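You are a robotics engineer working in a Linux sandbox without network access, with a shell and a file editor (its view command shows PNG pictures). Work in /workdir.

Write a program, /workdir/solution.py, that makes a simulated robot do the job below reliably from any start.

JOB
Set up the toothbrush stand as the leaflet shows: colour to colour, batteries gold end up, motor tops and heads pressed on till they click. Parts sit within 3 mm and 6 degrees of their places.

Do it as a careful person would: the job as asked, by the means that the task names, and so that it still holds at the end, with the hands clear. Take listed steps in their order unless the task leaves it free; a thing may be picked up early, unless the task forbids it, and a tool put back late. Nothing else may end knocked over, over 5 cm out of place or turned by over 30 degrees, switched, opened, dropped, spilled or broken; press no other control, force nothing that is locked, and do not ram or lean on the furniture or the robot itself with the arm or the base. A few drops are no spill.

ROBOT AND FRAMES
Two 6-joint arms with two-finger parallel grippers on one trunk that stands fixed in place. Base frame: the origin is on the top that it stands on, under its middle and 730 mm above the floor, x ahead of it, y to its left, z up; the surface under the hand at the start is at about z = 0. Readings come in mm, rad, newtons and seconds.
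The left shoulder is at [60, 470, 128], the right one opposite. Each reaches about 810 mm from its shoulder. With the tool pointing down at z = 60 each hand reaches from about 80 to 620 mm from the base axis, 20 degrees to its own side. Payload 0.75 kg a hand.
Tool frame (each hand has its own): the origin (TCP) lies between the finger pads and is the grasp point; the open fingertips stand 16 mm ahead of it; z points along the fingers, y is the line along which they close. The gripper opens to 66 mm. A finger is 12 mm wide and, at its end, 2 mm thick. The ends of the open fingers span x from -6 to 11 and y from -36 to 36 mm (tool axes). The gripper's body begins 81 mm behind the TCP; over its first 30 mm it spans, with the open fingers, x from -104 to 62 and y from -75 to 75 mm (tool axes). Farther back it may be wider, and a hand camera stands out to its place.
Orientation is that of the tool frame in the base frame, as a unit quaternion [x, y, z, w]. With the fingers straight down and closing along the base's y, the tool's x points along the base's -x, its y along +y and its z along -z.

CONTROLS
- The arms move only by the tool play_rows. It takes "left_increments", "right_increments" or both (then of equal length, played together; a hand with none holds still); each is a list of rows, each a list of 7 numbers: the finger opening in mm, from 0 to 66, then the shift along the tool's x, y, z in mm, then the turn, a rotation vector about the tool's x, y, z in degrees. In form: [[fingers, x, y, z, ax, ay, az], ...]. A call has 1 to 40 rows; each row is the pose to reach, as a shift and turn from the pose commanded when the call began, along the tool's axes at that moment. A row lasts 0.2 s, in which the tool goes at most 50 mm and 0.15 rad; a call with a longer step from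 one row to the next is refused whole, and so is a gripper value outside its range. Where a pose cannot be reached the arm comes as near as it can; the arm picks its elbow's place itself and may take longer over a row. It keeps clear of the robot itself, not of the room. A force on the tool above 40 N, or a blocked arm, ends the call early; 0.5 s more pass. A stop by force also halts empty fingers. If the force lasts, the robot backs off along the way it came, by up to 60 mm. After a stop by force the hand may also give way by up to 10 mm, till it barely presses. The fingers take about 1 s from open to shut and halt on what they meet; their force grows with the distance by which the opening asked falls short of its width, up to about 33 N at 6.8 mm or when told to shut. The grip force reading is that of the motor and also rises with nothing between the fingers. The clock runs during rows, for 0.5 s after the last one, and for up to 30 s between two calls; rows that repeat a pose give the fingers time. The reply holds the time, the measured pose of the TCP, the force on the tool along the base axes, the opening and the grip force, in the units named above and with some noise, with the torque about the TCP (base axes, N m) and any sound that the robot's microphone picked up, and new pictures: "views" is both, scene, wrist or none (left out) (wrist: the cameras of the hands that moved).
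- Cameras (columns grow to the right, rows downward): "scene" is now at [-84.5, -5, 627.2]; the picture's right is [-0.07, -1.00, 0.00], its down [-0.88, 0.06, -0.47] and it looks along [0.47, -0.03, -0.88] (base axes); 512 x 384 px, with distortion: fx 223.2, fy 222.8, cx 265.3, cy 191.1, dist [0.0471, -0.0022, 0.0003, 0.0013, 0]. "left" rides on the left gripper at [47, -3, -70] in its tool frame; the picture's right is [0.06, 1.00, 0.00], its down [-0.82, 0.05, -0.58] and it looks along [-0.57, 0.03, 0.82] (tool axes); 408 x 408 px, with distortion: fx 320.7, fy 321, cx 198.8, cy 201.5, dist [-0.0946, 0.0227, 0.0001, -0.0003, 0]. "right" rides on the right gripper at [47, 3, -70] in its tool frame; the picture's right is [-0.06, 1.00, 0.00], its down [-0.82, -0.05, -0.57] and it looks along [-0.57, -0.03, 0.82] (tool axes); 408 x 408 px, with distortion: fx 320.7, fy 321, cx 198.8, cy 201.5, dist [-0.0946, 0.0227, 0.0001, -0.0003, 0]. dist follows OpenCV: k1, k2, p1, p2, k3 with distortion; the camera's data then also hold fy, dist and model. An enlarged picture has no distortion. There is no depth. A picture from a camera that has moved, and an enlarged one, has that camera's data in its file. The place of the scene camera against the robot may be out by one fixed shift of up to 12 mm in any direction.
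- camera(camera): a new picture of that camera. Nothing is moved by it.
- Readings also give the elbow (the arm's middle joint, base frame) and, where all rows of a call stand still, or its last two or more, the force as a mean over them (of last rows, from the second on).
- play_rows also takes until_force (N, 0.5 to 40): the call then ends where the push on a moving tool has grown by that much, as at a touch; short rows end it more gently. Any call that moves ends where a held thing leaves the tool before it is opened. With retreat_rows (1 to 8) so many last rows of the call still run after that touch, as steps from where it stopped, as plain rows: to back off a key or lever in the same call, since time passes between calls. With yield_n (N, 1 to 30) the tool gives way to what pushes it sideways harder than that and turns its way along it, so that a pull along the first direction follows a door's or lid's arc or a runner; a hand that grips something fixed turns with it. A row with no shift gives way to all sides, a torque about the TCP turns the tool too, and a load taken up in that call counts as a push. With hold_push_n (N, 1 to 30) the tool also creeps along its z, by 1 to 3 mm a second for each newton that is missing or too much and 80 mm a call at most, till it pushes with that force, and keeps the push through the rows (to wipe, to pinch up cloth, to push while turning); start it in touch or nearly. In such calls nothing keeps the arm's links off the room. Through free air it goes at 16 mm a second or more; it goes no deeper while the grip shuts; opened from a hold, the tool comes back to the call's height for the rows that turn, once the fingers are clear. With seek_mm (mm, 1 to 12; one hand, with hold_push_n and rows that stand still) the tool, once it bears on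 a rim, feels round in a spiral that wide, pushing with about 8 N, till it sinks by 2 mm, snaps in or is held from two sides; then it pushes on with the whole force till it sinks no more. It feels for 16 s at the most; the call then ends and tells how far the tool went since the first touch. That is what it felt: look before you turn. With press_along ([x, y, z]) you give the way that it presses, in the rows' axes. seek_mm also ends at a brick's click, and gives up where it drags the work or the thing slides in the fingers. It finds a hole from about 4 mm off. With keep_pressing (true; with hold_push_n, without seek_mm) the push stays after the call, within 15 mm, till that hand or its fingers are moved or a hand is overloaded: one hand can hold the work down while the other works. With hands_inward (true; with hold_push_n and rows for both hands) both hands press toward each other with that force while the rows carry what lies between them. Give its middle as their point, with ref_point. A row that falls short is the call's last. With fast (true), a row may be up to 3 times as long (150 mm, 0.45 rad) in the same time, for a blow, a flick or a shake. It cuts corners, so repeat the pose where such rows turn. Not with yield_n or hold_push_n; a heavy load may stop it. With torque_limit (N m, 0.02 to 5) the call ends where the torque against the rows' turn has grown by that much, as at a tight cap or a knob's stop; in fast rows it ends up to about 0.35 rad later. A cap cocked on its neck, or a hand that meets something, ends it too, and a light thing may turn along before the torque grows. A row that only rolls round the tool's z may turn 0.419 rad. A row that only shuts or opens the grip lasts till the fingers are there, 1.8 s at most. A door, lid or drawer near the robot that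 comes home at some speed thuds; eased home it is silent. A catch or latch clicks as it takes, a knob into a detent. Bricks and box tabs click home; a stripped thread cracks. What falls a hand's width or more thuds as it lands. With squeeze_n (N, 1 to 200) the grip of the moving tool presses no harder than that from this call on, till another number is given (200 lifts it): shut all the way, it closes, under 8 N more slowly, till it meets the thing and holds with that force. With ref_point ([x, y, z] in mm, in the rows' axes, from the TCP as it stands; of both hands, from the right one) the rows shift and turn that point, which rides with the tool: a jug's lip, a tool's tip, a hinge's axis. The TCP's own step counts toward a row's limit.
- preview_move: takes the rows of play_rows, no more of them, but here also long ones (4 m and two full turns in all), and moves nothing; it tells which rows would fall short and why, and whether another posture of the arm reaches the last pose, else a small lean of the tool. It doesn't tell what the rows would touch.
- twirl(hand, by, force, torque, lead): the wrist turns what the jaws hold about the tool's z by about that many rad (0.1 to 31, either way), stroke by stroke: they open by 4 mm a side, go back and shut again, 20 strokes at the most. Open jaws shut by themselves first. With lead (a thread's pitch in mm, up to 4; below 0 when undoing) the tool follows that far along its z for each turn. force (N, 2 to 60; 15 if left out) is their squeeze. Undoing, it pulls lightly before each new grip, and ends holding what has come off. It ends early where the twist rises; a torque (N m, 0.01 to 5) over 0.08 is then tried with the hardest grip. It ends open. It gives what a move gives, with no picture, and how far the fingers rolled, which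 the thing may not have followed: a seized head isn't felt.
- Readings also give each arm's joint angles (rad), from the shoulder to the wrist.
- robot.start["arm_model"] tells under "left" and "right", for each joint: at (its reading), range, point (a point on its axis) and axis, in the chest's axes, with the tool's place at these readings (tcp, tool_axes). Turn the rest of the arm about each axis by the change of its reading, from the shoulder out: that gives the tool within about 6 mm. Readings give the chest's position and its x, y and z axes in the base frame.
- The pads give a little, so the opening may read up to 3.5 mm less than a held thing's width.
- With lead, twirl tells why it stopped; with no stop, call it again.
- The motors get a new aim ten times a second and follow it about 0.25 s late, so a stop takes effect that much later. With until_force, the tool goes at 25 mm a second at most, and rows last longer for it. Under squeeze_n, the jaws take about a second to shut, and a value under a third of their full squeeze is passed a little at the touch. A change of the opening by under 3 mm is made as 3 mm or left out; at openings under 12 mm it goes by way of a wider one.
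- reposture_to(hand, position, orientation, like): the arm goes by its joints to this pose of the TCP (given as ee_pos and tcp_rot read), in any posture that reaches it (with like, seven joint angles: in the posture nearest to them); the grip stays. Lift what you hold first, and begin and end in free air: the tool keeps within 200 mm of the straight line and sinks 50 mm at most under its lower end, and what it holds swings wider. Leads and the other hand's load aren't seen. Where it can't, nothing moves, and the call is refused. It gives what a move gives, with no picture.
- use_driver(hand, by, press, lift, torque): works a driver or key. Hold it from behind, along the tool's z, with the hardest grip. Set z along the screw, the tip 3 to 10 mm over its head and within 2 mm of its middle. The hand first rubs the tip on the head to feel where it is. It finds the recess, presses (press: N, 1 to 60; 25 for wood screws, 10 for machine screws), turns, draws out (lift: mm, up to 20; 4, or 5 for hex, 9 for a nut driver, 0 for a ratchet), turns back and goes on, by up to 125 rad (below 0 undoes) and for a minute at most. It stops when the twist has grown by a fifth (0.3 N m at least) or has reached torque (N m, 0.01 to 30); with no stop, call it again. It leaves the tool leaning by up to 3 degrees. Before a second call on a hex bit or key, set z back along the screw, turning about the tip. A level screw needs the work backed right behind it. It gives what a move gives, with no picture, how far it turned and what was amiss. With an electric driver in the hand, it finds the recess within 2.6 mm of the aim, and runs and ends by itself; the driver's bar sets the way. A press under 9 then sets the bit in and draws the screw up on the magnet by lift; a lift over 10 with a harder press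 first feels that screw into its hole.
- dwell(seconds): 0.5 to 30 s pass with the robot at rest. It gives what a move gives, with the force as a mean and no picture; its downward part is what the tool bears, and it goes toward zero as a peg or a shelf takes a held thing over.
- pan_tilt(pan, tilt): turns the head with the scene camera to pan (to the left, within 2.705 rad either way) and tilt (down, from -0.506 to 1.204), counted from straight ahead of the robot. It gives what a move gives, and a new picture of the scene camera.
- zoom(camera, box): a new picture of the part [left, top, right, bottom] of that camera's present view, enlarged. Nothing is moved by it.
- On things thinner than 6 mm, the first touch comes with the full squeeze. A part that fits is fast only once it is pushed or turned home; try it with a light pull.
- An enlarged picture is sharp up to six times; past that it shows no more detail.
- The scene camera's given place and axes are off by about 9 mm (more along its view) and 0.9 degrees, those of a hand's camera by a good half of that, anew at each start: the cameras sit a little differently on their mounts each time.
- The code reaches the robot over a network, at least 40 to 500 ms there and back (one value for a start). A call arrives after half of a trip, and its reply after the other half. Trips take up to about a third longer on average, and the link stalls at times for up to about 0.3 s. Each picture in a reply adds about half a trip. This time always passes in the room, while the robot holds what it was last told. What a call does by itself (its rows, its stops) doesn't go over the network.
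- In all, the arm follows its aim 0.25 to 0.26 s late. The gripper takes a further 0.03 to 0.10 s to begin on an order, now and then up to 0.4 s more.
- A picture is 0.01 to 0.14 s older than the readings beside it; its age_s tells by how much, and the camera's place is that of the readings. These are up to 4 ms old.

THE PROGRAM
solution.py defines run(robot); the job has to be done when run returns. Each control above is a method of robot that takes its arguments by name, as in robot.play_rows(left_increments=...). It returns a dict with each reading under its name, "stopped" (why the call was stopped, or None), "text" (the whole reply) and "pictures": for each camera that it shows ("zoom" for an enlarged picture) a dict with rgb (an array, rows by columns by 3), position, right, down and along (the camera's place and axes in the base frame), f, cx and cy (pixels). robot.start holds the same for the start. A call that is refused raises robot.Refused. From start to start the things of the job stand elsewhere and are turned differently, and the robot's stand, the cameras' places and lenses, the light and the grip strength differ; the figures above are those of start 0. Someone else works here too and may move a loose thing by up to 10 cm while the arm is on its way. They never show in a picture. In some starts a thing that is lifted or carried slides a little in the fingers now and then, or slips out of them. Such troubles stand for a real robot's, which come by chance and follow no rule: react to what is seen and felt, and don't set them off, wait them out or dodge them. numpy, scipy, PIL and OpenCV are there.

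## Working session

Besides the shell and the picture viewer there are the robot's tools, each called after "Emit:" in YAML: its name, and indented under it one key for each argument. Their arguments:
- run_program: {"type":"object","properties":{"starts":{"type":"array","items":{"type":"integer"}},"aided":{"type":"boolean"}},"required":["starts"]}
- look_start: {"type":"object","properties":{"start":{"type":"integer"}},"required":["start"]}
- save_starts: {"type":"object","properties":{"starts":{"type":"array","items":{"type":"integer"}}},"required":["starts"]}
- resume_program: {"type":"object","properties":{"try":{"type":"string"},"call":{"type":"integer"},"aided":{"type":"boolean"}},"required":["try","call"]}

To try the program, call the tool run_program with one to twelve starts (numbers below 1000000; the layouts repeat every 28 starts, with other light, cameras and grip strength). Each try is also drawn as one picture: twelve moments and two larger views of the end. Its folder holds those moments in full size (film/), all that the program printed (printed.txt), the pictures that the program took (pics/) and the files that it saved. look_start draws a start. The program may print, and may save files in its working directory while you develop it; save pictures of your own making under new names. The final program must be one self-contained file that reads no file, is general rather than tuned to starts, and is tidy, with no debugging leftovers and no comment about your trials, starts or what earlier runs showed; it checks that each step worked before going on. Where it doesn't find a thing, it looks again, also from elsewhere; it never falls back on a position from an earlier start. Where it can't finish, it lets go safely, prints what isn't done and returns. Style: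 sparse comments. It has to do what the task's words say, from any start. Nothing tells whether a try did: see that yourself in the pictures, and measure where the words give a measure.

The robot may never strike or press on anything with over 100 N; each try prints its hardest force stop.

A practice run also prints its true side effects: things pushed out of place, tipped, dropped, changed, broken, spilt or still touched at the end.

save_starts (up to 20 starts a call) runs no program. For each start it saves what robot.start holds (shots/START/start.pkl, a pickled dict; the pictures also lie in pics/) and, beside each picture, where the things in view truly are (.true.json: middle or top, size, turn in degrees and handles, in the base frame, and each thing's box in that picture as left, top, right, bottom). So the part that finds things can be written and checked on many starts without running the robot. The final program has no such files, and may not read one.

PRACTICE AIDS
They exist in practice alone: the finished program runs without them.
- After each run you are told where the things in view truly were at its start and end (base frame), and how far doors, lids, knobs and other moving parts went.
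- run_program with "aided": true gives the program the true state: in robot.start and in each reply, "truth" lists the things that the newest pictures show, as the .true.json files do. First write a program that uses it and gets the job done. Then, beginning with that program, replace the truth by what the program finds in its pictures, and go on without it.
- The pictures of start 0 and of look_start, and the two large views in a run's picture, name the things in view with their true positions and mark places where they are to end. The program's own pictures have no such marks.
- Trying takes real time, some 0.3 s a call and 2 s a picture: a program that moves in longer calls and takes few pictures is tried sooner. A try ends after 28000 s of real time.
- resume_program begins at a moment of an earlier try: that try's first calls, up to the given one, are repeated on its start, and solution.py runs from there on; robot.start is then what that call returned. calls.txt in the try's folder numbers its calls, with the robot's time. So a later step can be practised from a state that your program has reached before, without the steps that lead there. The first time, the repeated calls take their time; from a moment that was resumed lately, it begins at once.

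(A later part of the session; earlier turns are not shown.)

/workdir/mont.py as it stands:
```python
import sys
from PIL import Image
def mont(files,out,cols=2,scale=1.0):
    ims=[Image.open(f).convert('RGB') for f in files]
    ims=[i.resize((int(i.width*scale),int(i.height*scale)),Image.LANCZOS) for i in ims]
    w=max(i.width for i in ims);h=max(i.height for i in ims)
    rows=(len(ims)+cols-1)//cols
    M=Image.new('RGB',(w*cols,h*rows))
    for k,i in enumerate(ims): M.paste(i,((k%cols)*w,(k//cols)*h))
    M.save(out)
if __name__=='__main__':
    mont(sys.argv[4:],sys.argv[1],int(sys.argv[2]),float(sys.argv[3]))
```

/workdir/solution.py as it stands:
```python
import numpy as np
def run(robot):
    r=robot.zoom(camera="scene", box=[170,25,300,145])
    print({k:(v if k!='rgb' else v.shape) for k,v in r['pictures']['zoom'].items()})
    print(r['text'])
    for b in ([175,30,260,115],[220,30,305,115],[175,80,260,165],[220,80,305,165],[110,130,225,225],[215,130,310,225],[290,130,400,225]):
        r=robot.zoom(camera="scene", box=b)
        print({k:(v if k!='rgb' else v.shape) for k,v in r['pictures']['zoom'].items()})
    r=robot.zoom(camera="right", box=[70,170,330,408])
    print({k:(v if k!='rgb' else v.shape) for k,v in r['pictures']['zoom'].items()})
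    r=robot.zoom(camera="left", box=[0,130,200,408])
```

```bash
cd /workdir; python3 - <<'EOF'
import json,pickle
import numpy as np
from PIL import Image
for s in list(range(20))+[28,29,30,31]:
    d=pickle.load(open(f'shots/{s}/start.pkl','rb'))
    T={}
    for c in ('scene','left','right'):
        for t in json.load(open(f'shots/{s}/pics/000_{c}.true.json'))['things']:
            T[(t['name'],tuple(t['centre']))]=t
    p=d['pictures']['scene']
    print('==',s,d['left_ee_pos'],d['right_ee_pos'],d['head pan, tilt'],p['position'],p['f'])
    if s<6 or s in(28,29): print('   '+'; '.join(f"{n.replace('brush ','').replace('black ','').replace('orange rinse ','').replace('teal toothpaste ','').replace('motor ','')} {int(c[0])},{int(c[1])},{int(c[2])} y{int(t['yaw'])} t{t['tilt']}" for (n,c),t in sorted(T.items(),key=lambda a:a[0][0].split()[-1])))
ims=[]
for s in list(range(20)):
    d=pickle.load(open(f'shots/{s}/start.pkl','rb'))
    ims.append(d['pictures']['scene']['rgb'])
M=np.vstack([np.hstack([i[:300] for i in ims[r*4:r*4+4]]) for r in range(5)])
Image.fromarray(M).save('/tmp/a.png')
EOF
```

```text
== 0 [359.4, 212.4, 215.1] [334.1, -109.9, 214.2] [-0.066, 1.086] [-84.5  -5.  627.2] 223.2
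   battery 202,382,7 y-1 t90; battery 275,260,33 y-32 t0; battery 325,330,33 y66 t0; battery 249,123,25 y148 t0; beaker 355,210,46 y-90 t0; red handle 258,306,47 y178 t0; yellow handle 331,290,47 y-147 t0; green handle 213,186,47 y67 t0; blue handle 292,205,47 y-122 t0; red head 199,-362,41 y-93 t0; yellow head 201,-308,41 y-93 t0; green head 204,-254,41 y-93 t0; red top 404,-286,13 y-48 t113; yellow top 330,-143,13 y106 t90; green top 402,-168,13 y104 t90; tube 291,-271,63 y25 t0
== 1 [310.9, 281.6, 326.3] [287.1, 4.3, 212.6] [0.22, 1.005] [-79.4  18.1 633.5] 191.5
   battery 384,322,33 y-32 t0; battery 248,325,33 y-133 t0; battery 352,305,33 y171 t0; battery 474,339,7 y-90 t90; beaker 478,245,42 y105 t46; red handle 388,366,47 y-128 t0; yellow handle 357,429,47 y-136 t0; green handle 288,245,47 y150 t0; blue handle 295,420,47 y-70 t0; red head 263,-261,41 y-90 t0; yellow head 263,-207,41 y-90 t0; green head 263,-153,41 y-90 t0; red top 409,-266,21 y-133 t90; yellow top 371,-61,18 y142 t79; green top 316,-149,21 y163 t90; tube 437,-209,63 y72 t0
== 2 [364.1, 204.2, 215.0] [271.4, -95.8, 214.2] [0.117, 1.04] [-80.9   9.3 630.6] 216.5
   battery 377,329,33 y-142 t0; battery 271,293,33 y81 t0; battery 384,382,33 y-26 t0; battery 236,254,33 y86 t0; beaker 432,253,46 y-154 t0; red handle 313,252,47 y116 t0; yellow handle 273,444,13 y-179 t90; green handle 429,114,13 y27 t90; blue handle 314,324,47 y-45 t0; red head 247,-310,41 y-94 t0; yellow head 250,-256,41 y-94 t0; green head 254,-202,41 y-94 t0; red top 384,-328,21 y175 t90; yellow top 343,-302,21 y64 t90; green top 466,-109,13 y-170 t90; tube 362,-235,63 y-165 t0
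== 3 [317.0, 157.2, 258.7] [318.0, -152.2, 214.6] [0.009, 1.026] [-7.910e+01  6.000e-01  6.318e+02] 211.4
   battery 392,248,33 y-44 t0; battery 297,360,25 y21 t0; battery 297,256,33 y-100 t0; battery 426,260,33 y161 t0; beaker 392,176,46 y-105 t0; red handle 292,210,47 y-104 t0; yellow handle 398,312,47 y-78 t0; green handle 321,95,28 y-129 t69; blue handle 296,295,47 y123 t0; red head 257,-350,41 y-91 t0; yellow head 258,-296,41 y-91 t0; green head 259,-242,41 y-91 t0; red top 383,-380,21 y-180 t90; yellow top 154,-223,13 y-7 t90; green top 352,-268,21 y56 t90; tube 403,-190,63 y-96 t0
== 4 [274.8, 397.0, 296.6] [394.7, -469.5, 202.2] [0.145, 1.065] [-83.4  11.1 628.7] 234.2
   battery 290,451,33 y12 t0; battery 206,453,33 y14 t0; battery 198,384,33 y-15 t0; battery 322,282,33 y-16 t0; beaker 253,308,46 y14 t0; red handle 292,374,47 y73 t0; yellow handle 387,553,13 y-4 t90; green handle 186,324,47 y-57 t0; blue handle 351,455,47 y51 t0; red head 199,-200,41 y-93 t0; yellow head 202,-146,41 y-93 t0; green head 205,-93,41 y-93 t0; red top 432,-102,13 y142 t90; yellow top 450,-152,13 y167 t90; green top 319,-104,21 y-177 t90; tube 332,-224,63 y58 t0
== 5 [329.4, 125.1, 213.7] [376.0, -179.5, 214.4] [-0.145, 1.094] [-85.8 -10.8 626.6] 201.9
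   battery 310,285,33 y144 t0; battery 329,231,33 y-13 t0; battery 255,284,33 y151 t0; battery 297,149,33 y-14 t0; beaker 363,158,46 y21 t0; red handle 280,213,47 y-90 t0; yellow handle 280,321,47 y-90 t0; green handle 274,97,27 y-20 t77; blue handle 352,305,47 y-57 t0; red head 213,-361,41 y-90 t0; yellow head 213,-307,41 y-90 t0; green head 213,-253,41 y-90 t0; red top 359,-345,21 y74 t90; yellow top 447,-306,13 y141 t90; green top 305,-310,21 y-109 t90; tube 311,-363,63 y-74 t0
== 6 [281.2, 215.9, 305.6] [347.4, -50.3, 213.0] [0.155, 1.157] [-91.7  10.6 621.9] 251.0
== 7 [329.0, 126.7, 214.2] [329.1, -124.4, 214.2] [-0.002, 0.902] [-6.920e+01 -1.000e-01  6.424e+02] 254.2
== 8 [398.7, 381.9, 235.4] [286.9, -11.0, 212.5] [0.038, 0.981] [-75.5   3.2 635.5] 209.0
== 9 [320.8, 375.3, 259.5] [394.3, -469.9, 201.7] [0.269, 0.869] [-70.1  24.8 645.5] 263.1
== 10 [328.4, 128.9, 214.1] [336.2, -103.1, 213.5] [-0.005, 1.016] [-7.820e+01 -5.000e-01  6.327e+02] 229.1
== 11 [290.0, 302.2, 317.9] [349.9, -31.0, 212.4] [0.188, 0.803] [-64.   18.3 651.8] 255.7
== 12 [307.6, 474.7, 331.4] [394.9, -469.8, 202.0] [0.36, 1.075] [-88.4  26.9 627.9] 227.9
== 13 [332.3, 357.4, 283.4] [287.7, 3.5, 212.4] [0.37, 0.998] [-82.5  30.  634. ] 235.9
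== 14 [320.8, 149.1, 267.3] [337.0, -99.1, 213.5] [0.031, 1.052] [-81.5   2.4 629.7] 186.3
== 15 [304.3, 287.5, 269.7] [286.3, -18.1, 212.7] [0.15, 0.995] [-77.5  12.4 634.3] 192.6
== 16 [336.8, 104.1, 213.9] [332.1, -116.7, 236.7] [-0.056, 0.944] [-72.6  -4.9 638.6] 253.3
== 17 [280.5, 216.9, 306.7] [284.8, -38.1, 237.6] [0.028, 0.956] [-73.5   2.4 637.6] 244.3
== 18 [326.8, 133.5, 214.9] [277.1, -76.9, 251.8] [0.021, 1.028] [-79.3   1.7 631.6] 185.7
== 19 [307.5, 175.0, 285.6] [283.0, -49.3, 266.8] [0.035, 1.04] [-80.3   2.8 630.7] 237.7
== 28 [321.5, 146.6, 256.2] [276.3, -79.3, 251.8] [-0.024, 1.023] [-78.9  -2.  632. ] 205.4
   battery 202,382,7 y-1 t90; battery 275,260,33 y-32 t0; battery 325,330,33 y66 t0; battery 249,123,25 y148 t0; beaker 355,210,46 y-90 t0; red handle 258,306,47 y178 t0; yellow handle 331,290,47 y-147 t0; green handle 213,186,47 y67 t0; blue handle 292,205,47 y-122 t0; red head 199,-362,41 y-93 t0; yellow head 201,-308,41 y-93 t0; green head 204,-254,41 y-93 t0; red top 404,-286,13 y-48 t113; yellow top 330,-143,13 y106 t90; green top 402,-168,13 y104 t90; tube 291,-271,63 y25 t0
== 29 [342.5, 302.5, 248.0] [286.2, -15.1, 213.0] [0.169, 0.991] [-72.9  14.9 627.6] 244.9
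   battery 384,322,33 y-32 t0; battery 248,325,33 y-133 t0; battery 352,305,33 y171 t0; battery 474,339,7 y-90 t90; beaker 478,245,42 y105 t46; red handle 388,366,47 y-128 t0; yellow handle 357,429,47 y-136 t0; green handle 288,245,47 y150 t0; blue handle 295,420,47 y-70 t0; red head 263,-261,41 y-90 t0; yellow head 263,-207,41 y-90 t0; green head 263,-153,41 y-90 t0; red top 409,-266,21 y-133 t90; yellow top 371,-61,18 y142 t79; green top 316,-149,21 y163 t90; tube 437,-209,63 y72 t0
== 30 [309.4, 171.2, 245.7] [344.9, -67.9, 213.3] [0.164, 0.81] [-64.   15.8 651.2] 189.3
== 31 [331.3, 122.4, 213.5] [322.6, -141.5, 214.6] [-0.099, 1.07] [-83.3  -7.6 628.4] 249.9
```

View /tmp/a.png

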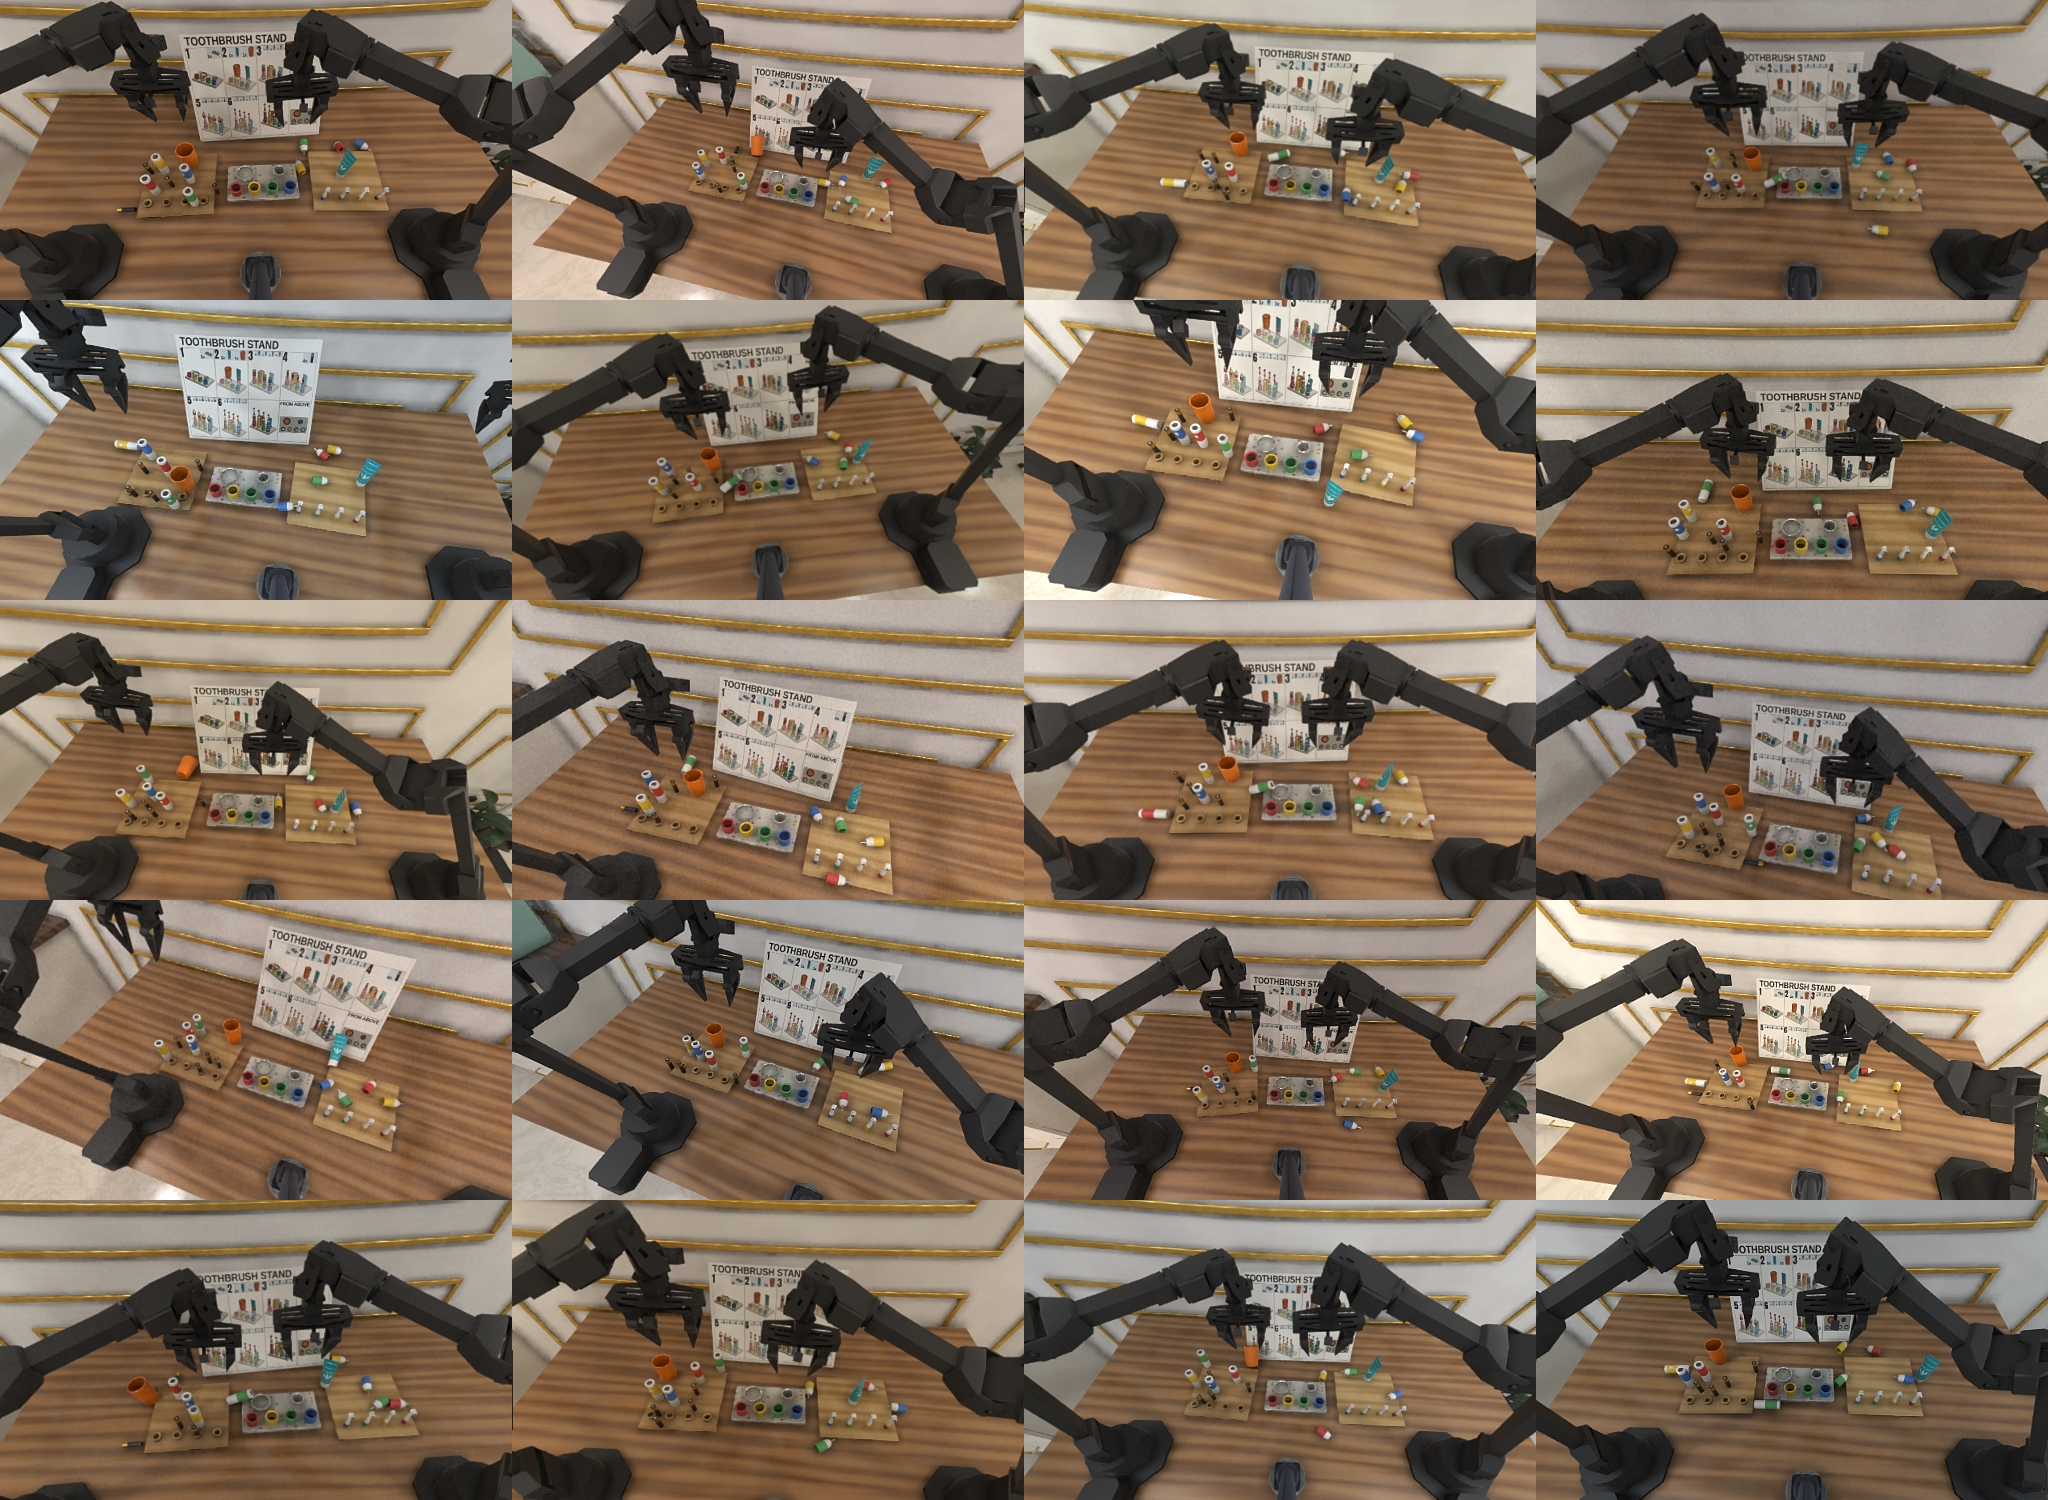

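```bash
cd /workdir; which gcc g++ cc clang; python3 -c "
import cv2,scipy,numpy,PIL;print(cv2.__version__,scipy.__version__,numpy.__version__,PIL.__version__)
import pkgutil;print([m.name for m in pkgutil.iter_modules() if 'site-packages' in str(m.module_finder)])"; lscpu | grep -E "Model name|Flags" | cut -c1-1200
mkdir -p exp; cat > exp/base.py <<'EOF'
import numpy as np, pickle, time, os
from scipy.spatial.transform import Rotation as Rot
DOWN=np.array([[-1.,0,0],[0,1,0],[0,0,-1]])
def rz(d): return Rot.from_euler('z',d,degrees=True).as_matrix()
def ry(d): return Rot.from_euler('y',d,degrees=True).as_matrix()
def rx(d): return Rot.from_euler('x',d,degrees=True).as_matrix()
np.set_printoptions(precision=2,suppress=True,linewidth=160)
class Bot:
    def __init__(s,robot):
        s.r=robot; s.last=robot.start; s.log=[('start',{},robot.start)]
        s.cmd={h:s.pose(h) for h in('left','right')}
        s.grip={h:robot.start[h+'_gripper_width'] for h in ('left','right')}
    def pose(s,h):
        return np.array(s.last[h+'_ee_pos'],float),Rot.from_quat(s.last[h+'_tcp_rot']).as_matrix()
    def call(s,name,**k):
        r=getattr(s.r,name)(**k)
        if 'left_ee_pos' in r: s.last=r
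        s.log.append((name,dict(k,cmd=dict(s.cmd),state={a:b for a,b in s.last.items() if a not in('pictures','arm_model')}),r))
        return r
    def path(s,h,poses,grip=None,**k):
        if grip is not None: s.grip[h]=grip
        for i in range(0,len(poses),40):
            p0,R0=s.cmd[h]
            rows=[[float(s.grip[h])]+[float(v) for v in R0.T@(p-p0)]+[float(v) for v in Rot.from_matrix(R0.T@R).as_rotvec(degrees=True)] for p,R in poses[i:i+40]]
            s.cmd[h]=poses[i:i+40][-1]
            r=s.call('play_rows',**{h+'_increments':rows},**k)
            if r['stopped']: print('STOP',r['stopped'])
        return r
    def line(s,a,b,step=40,astep=7):
        rv=Rot.from_matrix(a[1].T@b[1]).as_rotvec()
        n=int(max(1,np.ceil(np.linalg.norm(b[0]-a[0])/step),np.ceil(np.degrees(np.linalg.norm(rv))/astep)))
        return [(a[0]+(b[0]-a[0])*i/n,a[1]@Rot.from_rotvec(rv*i/n).as_matrix()) for i in range(1,n+1)]
    def move(s,h,p,R=None,grip=None,step=40,hold=0,**k):
        R=s.cmd[h][1] if R is None else R
        L=s.line(s.cmd[h],(np.array(p,float),R),step)
        return s.path(h,L+[L[-1]]*hold,grip,**k)
    def err(s,h):
        p,R=s.pose(h)
        return np.r_[p-s.cmd[h][0],Rot.from_matrix(R@s.cmd[h][1].T).as_rotvec(degrees=True)]
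    def save(s): pickle.dump(s.log,open('log.pkl','wb'))
EOF
cat > exp/e1.py <<'EOF'
def run(robot):
    b=Bot(robot); t0=time.time()
    print(os.getcwd())
    r=b.move('left',[250,470,260]); print(r['text']); print(b.err('left'),time.time()-t0)
    b.move('right',[250,-470,260]); print(b.err('right'),time.time()-t0)
    b.call('camera',camera='scene')
    for y in (28,84):
        for x in (175,250): b.call('zoom',camera='scene',box=[x,y,x+85,y+64])
    for y in (125,170):
        for x in (110,165,220,275,330): b.call('zoom',camera='scene',box=[x,y,x+76,y+57])
    print(time.time()-t0)
    for h,sg in (('left',1),('right',-1)):
        b.move(h,[250,sg*100,220],DOWN)
        for p,R in [([260,0,160],DOWN),([300,40,120],DOWN),([300,-40,120],DOWN),([320,0,100],ry(20)@DOWN),([290,0,100],ry(35)@DOWN),([280,-30*sg,130],rz(-45*sg)@DOWN),([270,-30*sg,130],rz(-90*sg)@DOWN),([260,0,130],rz(45*sg)@DOWN),([260,0,130],rz(90*sg)@DOWN),([260,0,160],DOWN),([230,0,130],ry(-20)@DOWN),([260,0,130],rx(25)@DOWN),([260,0,130],rx(-25)@DOWN),([260,0,160],DOWN)]:
            r=b.move(h,p,R,hold=2,views='wrist'); print(h,p,b.err(h),r[h+'_contact_force'],round(time.time()-t0,1))
        b.move(h,[250,sg*100,220],DOWN)
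        b.move(h,[250,sg*470,260],DOWN)
    b.save()
EOF
cat exp/base.py exp/e1.py > solution.py
```

```text
4.12.0 1.16.1 2.3.5 12.3.0
['OpenGL', 'PIL', 'absl', 'etils', 'fsspec', 'glfw', 'importlib_resources', 'mujoco', 'numpy', 'scipy', 'typing_extensions', 'zipp']which: no gcc in (/usr/local/sbin:/usr/local/bin:/usr/sbin:/usr/bin:/sbin:/bin)
which: no g++ in (/usr/local/sbin:/usr/local/bin:/usr/sbin:/usr/bin:/sbin:/bin)
which: no cc in (/usr/local/sbin:/usr/local/bin:/usr/sbin:/usr/bin:/sbin:/bin)
which: no clang in (/usr/local/sbin:/usr/local/bin:/usr/sbin:/usr/bin:/sbin:/bin)
bash: lscpu: command not found
```

Emit:
run_program:
  starts: [0]
  aided: true

```text
start 0: the program ran to its end; ended at 106 s after 51 calls; force stops 0; side effects: none; picture: runs/005_start0/film.png
truly, at the start (base frame, mm): red brush handle middle [258.0, 306.0, 47.0], turned 178.0 degrees; black brush battery middle [202.0, 382.0, 7.0], turned -1.0 degrees; yellow brush handle middle [331.0, 290.0, 47.0], turned -147.0 degrees; black brush battery middle [275.0, 260.0, 33.0], turned -32.0 degrees; green brush handle middle [213.0, 186.0, 47.0], turned 67.0 degrees; black brush battery middle [325.0, 330.0, 33.0], turned 66.0 degrees; blue brush handle middle [292.0, 205.0, 47.0], turned -122.0 degrees; black brush battery middle [249.0, 123.0, 25.0], turned 148.0 degrees; orange rinse beaker middle [355.0, 210.0, 46.0], turned -90.0 degrees; teal toothpaste tube middle [291.0, -271.0, 63.0], turned 25.0 degrees; red motor top middle [404.0, -286.0, 13.0], turned -48.0 degrees; red brush head middle [199.0, -362.0, 41.0], turned -93.0 degrees; yellow motor top middle [330.0, -143.0, 13.0], turned 106.0 degrees; yellow brush head middle [201.0, -308.0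, 41.0], turned -93.0 degrees; green motor top middle [402.0, -168.0, 13.0], turned 104.0 degrees; green brush head middle [204.0, -254.0, 41.0], turned -93.0 degrees
truly, at the end (base frame, mm): red brush handle middle [258.0, 306.0, 47.0], turned 178.0 degrees; black brush battery middle [202.0, 382.0, 7.0], turned -1.0 degrees; yellow brush handle middle [331.0, 290.0, 47.0], turned -147.0 degrees; black brush battery middle [275.0, 260.0, 33.0], turned -32.0 degrees; green brush handle middle [213.0, 186.0, 47.0], turned 67.0 degrees; black brush battery middle [325.0, 330.0, 33.0], turned 66.0 degrees; blue brush handle middle [292.0, 205.0, 47.0], turned -122.0 degrees; black brush battery middle [249.0, 123.0, 25.0], turned 148.0 degrees; orange rinse beaker middle [355.0, 210.0, 46.0], turned -90.0 degrees; teal toothpaste tube middle [291.0, -271.0, 63.0], turned 25.0 degrees; red motor top middle [404.0, -286.0, 13.0], turned -48.0 degrees; red brush head middle [199.0, -362.0, 41.0], turned -93.0 degrees; yellow motor top middle [330.0, -143.0, 13.0], turned 106.0 degrees; yellow brush head middle [201.0, -308.0, 41.0], turned -93.0 degrees; green motor top middle [402.0, -168.0, 13.0], turned 104.0 degrees; green brush head middle [204.0, -254.0, 41.0], turned -93.0 degrees
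 1.0, 0.0], [0.0, 0.0, 1.0]]
head pan, tilt: [-0.066, 1.086]
[ 1.2  -1.2   0.   -0.92 -0.34  0.23] 0.6212403774261475
[ 0.5   0.3  -0.6   0.92 -0.23 -0.23] 1.3517661094665527
7.76101279258728
left [260, 0, 160] [ 1.4   3.2  -1.1   0.69 -0.34 -0.11] [-4.9, 14.5, -4.8] 9.7
left [300, 40, 120] [ 1.4   0.6  -8.1   1.15  0.    0.34] [7.1, -12.9, 0.7] 10.4
left [300, -40, 120] [ 2.7   1.3  -2.3   0.69 -0.34 -0.34] [-8.9, 19.4, -4.4] 11.3
left [320, 0, 100] [ 2.2   0.2   0.3   0.51 -0.55  0.26] [-10.2, 13.1, -2.2] 12.2
left [290, 0, 100] [ 0.2  -2.2   0.4   0.08 -0.56 -0.51] [0.2, -2.4, 1.8] 13.1
left [280, -30, 130] [  2.6   -0.6  -11.7    1.28   0.09   0.18] [8.8, -19.9, 2.7] 14.4
left [270, -30, 130] [  4.2    0.2  -11.9    1.54  -0.08   0.65] [7.9, -19.8, 3.0] 15.5
left [260, 0, 130] [ 1.6  -1.2  -9.2   1.17 -0.13 -0.33] [6.9, -15.7, 1.3] 17.3
left [260, 0, 130] [ 1.5  -1.   -8.9   1.13 -0.16 -0.4 ] [5.3, -13.3, 1.9] 18.5
left [260, 0, 160] [  0.7   -0.1  -12.4    1.38  -0.11   0.34] [3.6, -9.0, -0.6] 19.9
left [230, 0, 130] [ 1.4  -1.5  -8.9   1.32 -0.04 -0.23] [3.3, -15.4, 0.5] 20.8
left [260, 0, 130] [-3.6  -0.9  -0.7  -3.08 -3.41 -0.52] [-3.2, 10.1, -1.3] 21.7
left [260, 0, 130] [-4.2  -0.7  -7.4  -2.43 -2.71 -0.57] [5.0, -10.7, 0.0] 22.8
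left [260, 0, 160] [-5.1   5.2  -1.3  -2.87 -3.21 -0.69] [-5.5, 12.6, -4.1] 23.8
right [260, 0, 160] [ 2.7  -3.5   1.5  -0.23 -0.    0.34] [-4.6, -12.1, -4.8] 27.0
right [300, 40, 120] [-2.3   0.5   1.   -0.23  0.11  0.23] [-8.7, -17.4, -3.7] 27.8
right [300, -40, 120] [-0.8   1.3  -7.1  -0.92  0.34 -0.34] [6.1, 12.9, 1.0] 28.6
right [320, 0, 100] [-1.2   0.3   0.8  -0.05 -0.3   0.36] [-10.2, -15.9, -3.5] 29.4
right [290, 0, 100] [-0.8   2.1   3.2   0.5  -0.56  0.44] [-4.7, -6.3, 1.6] 30.3
right [280, 30, 130] [  2.3    0.4  -10.5   -0.96   0.22  -0.69] [8.8, 19.4, 2.4] 31.5
right [270, 30, 130] [  3.7   -0.3  -10.2   -1.22   0.08  -1.13] [7.4, 18.3, 2.0] 32.5
right [260, 0, 130] [ 0.9   0.6  -8.6  -0.77 -0.05  0.44] [6.9, 14.5, 0.8] 34.3
right [260, 0, 130] [-0.3  -1.1  -8.2  -1.13  0.16  0.49] [-0.5, -0.7, -3.6] 35.4
right [260, 0, 160] [  0.1   -1.2  -11.5   -1.26   0.11  -0.69] [-0.1, -1.2, -5.2] 36.7
right [230, 0, 130] [ 0.7   0.1  -7.3  -0.96 -0.17  0.18] [1.8, 9.4, 0.1] 37.7
right [260, 0, 130] [-1.3   0.9  -6.5  -0.87  0.22  0.05] [4.7, 10.5, 0.2] 38.6
right [260, 0, 130] [ 2.5  -1.    1.1   4.83 -0.37 -0.62] [-1.7, -5.1, -0.4] 39.7
right [260, 0, 160] [-1.   -1.9  -7.8   3.67 -0.    0.11] [5.8, 14.1, 2.2] 40.7
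```

```bash
cd /workdir; P=runs/005_start0/pics; ls $P | grep png | tr '\n' ' '; head -30 runs/005_start0/printed.txt; python3 mont.py /tmp/a.png 2 1.6 $P/00[4-7]_zoom.png; python3 mont.py /tmp/b.png 4 1 $(ls $P/*_left.png | tail -14 | head -12)
```

```text
000_left.png 000_right.png 000_scene.png 004_scene.png 005_zoom.png 006_zoom.png 007_zoom.png 008_zoom.png 009_zoom.png 010_zoom.png 011_zoom.png 012_zoom.png 013_zoom.png 015_zoom.png 016_zoom.png 017_zoom.png 018_zoom.png 019_zoom.png 022_left.png 023_left.png 024_left.png 026_left.png 027_left.png 028_left.png 030_left.png 031_left.png 033_left.png 034_left.png 036_left.png 037_left.png 038_left.png 040_left.png 045_right.png 046_right.png 048_right.png 049_right.png 050_right.png 052_right.png 053_right.png 055_right.png 057_right.png 058_right.png 060_right.png 061_right.png 062_right.png 064_right.png /workdir/runs/005_start0
t: 2.3
left_ee_pos: [251.2, 468.8, 260.0]
left_tcp_rot: [0.0, 1.0, -0.002, -0.004]
left_contact_force: [5.7, -0.7, 4.1]
left_moment: [-0.06, -0.09, 0.11]
left_gripper_width: 66.0
left_grasp_force: 0.0
left_joint angles: [0.002, -0.545, 0.0, 1.967, 0.003, 1.726, 0.002]
left_elbow: [-44.0, 470.1, 416.1]
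right_ee_pos: [334.5, -110.4, 214.2]
right_tcp_rot: [-0.004, 1.0, -0.009, -0.005]
right_contact_force: [1.9, -1.1, 0.3]
right_moment: [0.08, 0.01, 0.01]
right_gripper_width: 66.0
right_grasp_force: 0.1
right_joint angles: [0.92, 0.344, 0.0, 1.148, -0.002, 1.67, 0.909]
right_elbow: [155.1, -344.9, 390.0]
left joints allow a turn about the tool's z of: [2.967, -2.967]
chest position: [0.1, -0.0, 127.8]
chest axes: [[1.0, 0.0, 0.0], [0.0, 1.0, 0.0], [0.0, 0.0, 1.0]]
head pan, tilt: [-0.066, 1.086]
[ 1.2  -1.2   0.   -0.92 -0.34  0.23] 0.6212403774261475
[ 0.5   0.3  -0.6   0.92 -0.23 -0.23] 1.3517661094665527
7.76101279258728
left [260, 0, 160] [ 1.4   3.2  -1.1   0.69 -0.34 -0.11] [-4.9, 14.5, -4.8] 9.7
left [300, 40, 120] [ 1.4   0.6  -8.1   1.15  0.    0.34] [7.1, -12.9, 0.7] 10.4
left [300, -40, 120] [ 2.7   1.3  -2.3   0.69 -0.34 -0.34] [-8.9, 19.4, -4.4] 11.3
left [320, 0, 100] [ 2.2   0.2   0.3   0.51 -0.55  0.26] [-10.2, 13.1, -2.2] 12.2
left [290, 0, 100] [ 0.2  -2.2   0.4   0.08 -0.56 -0.51] [0.2, -2.4, 1.8] 13.1
```

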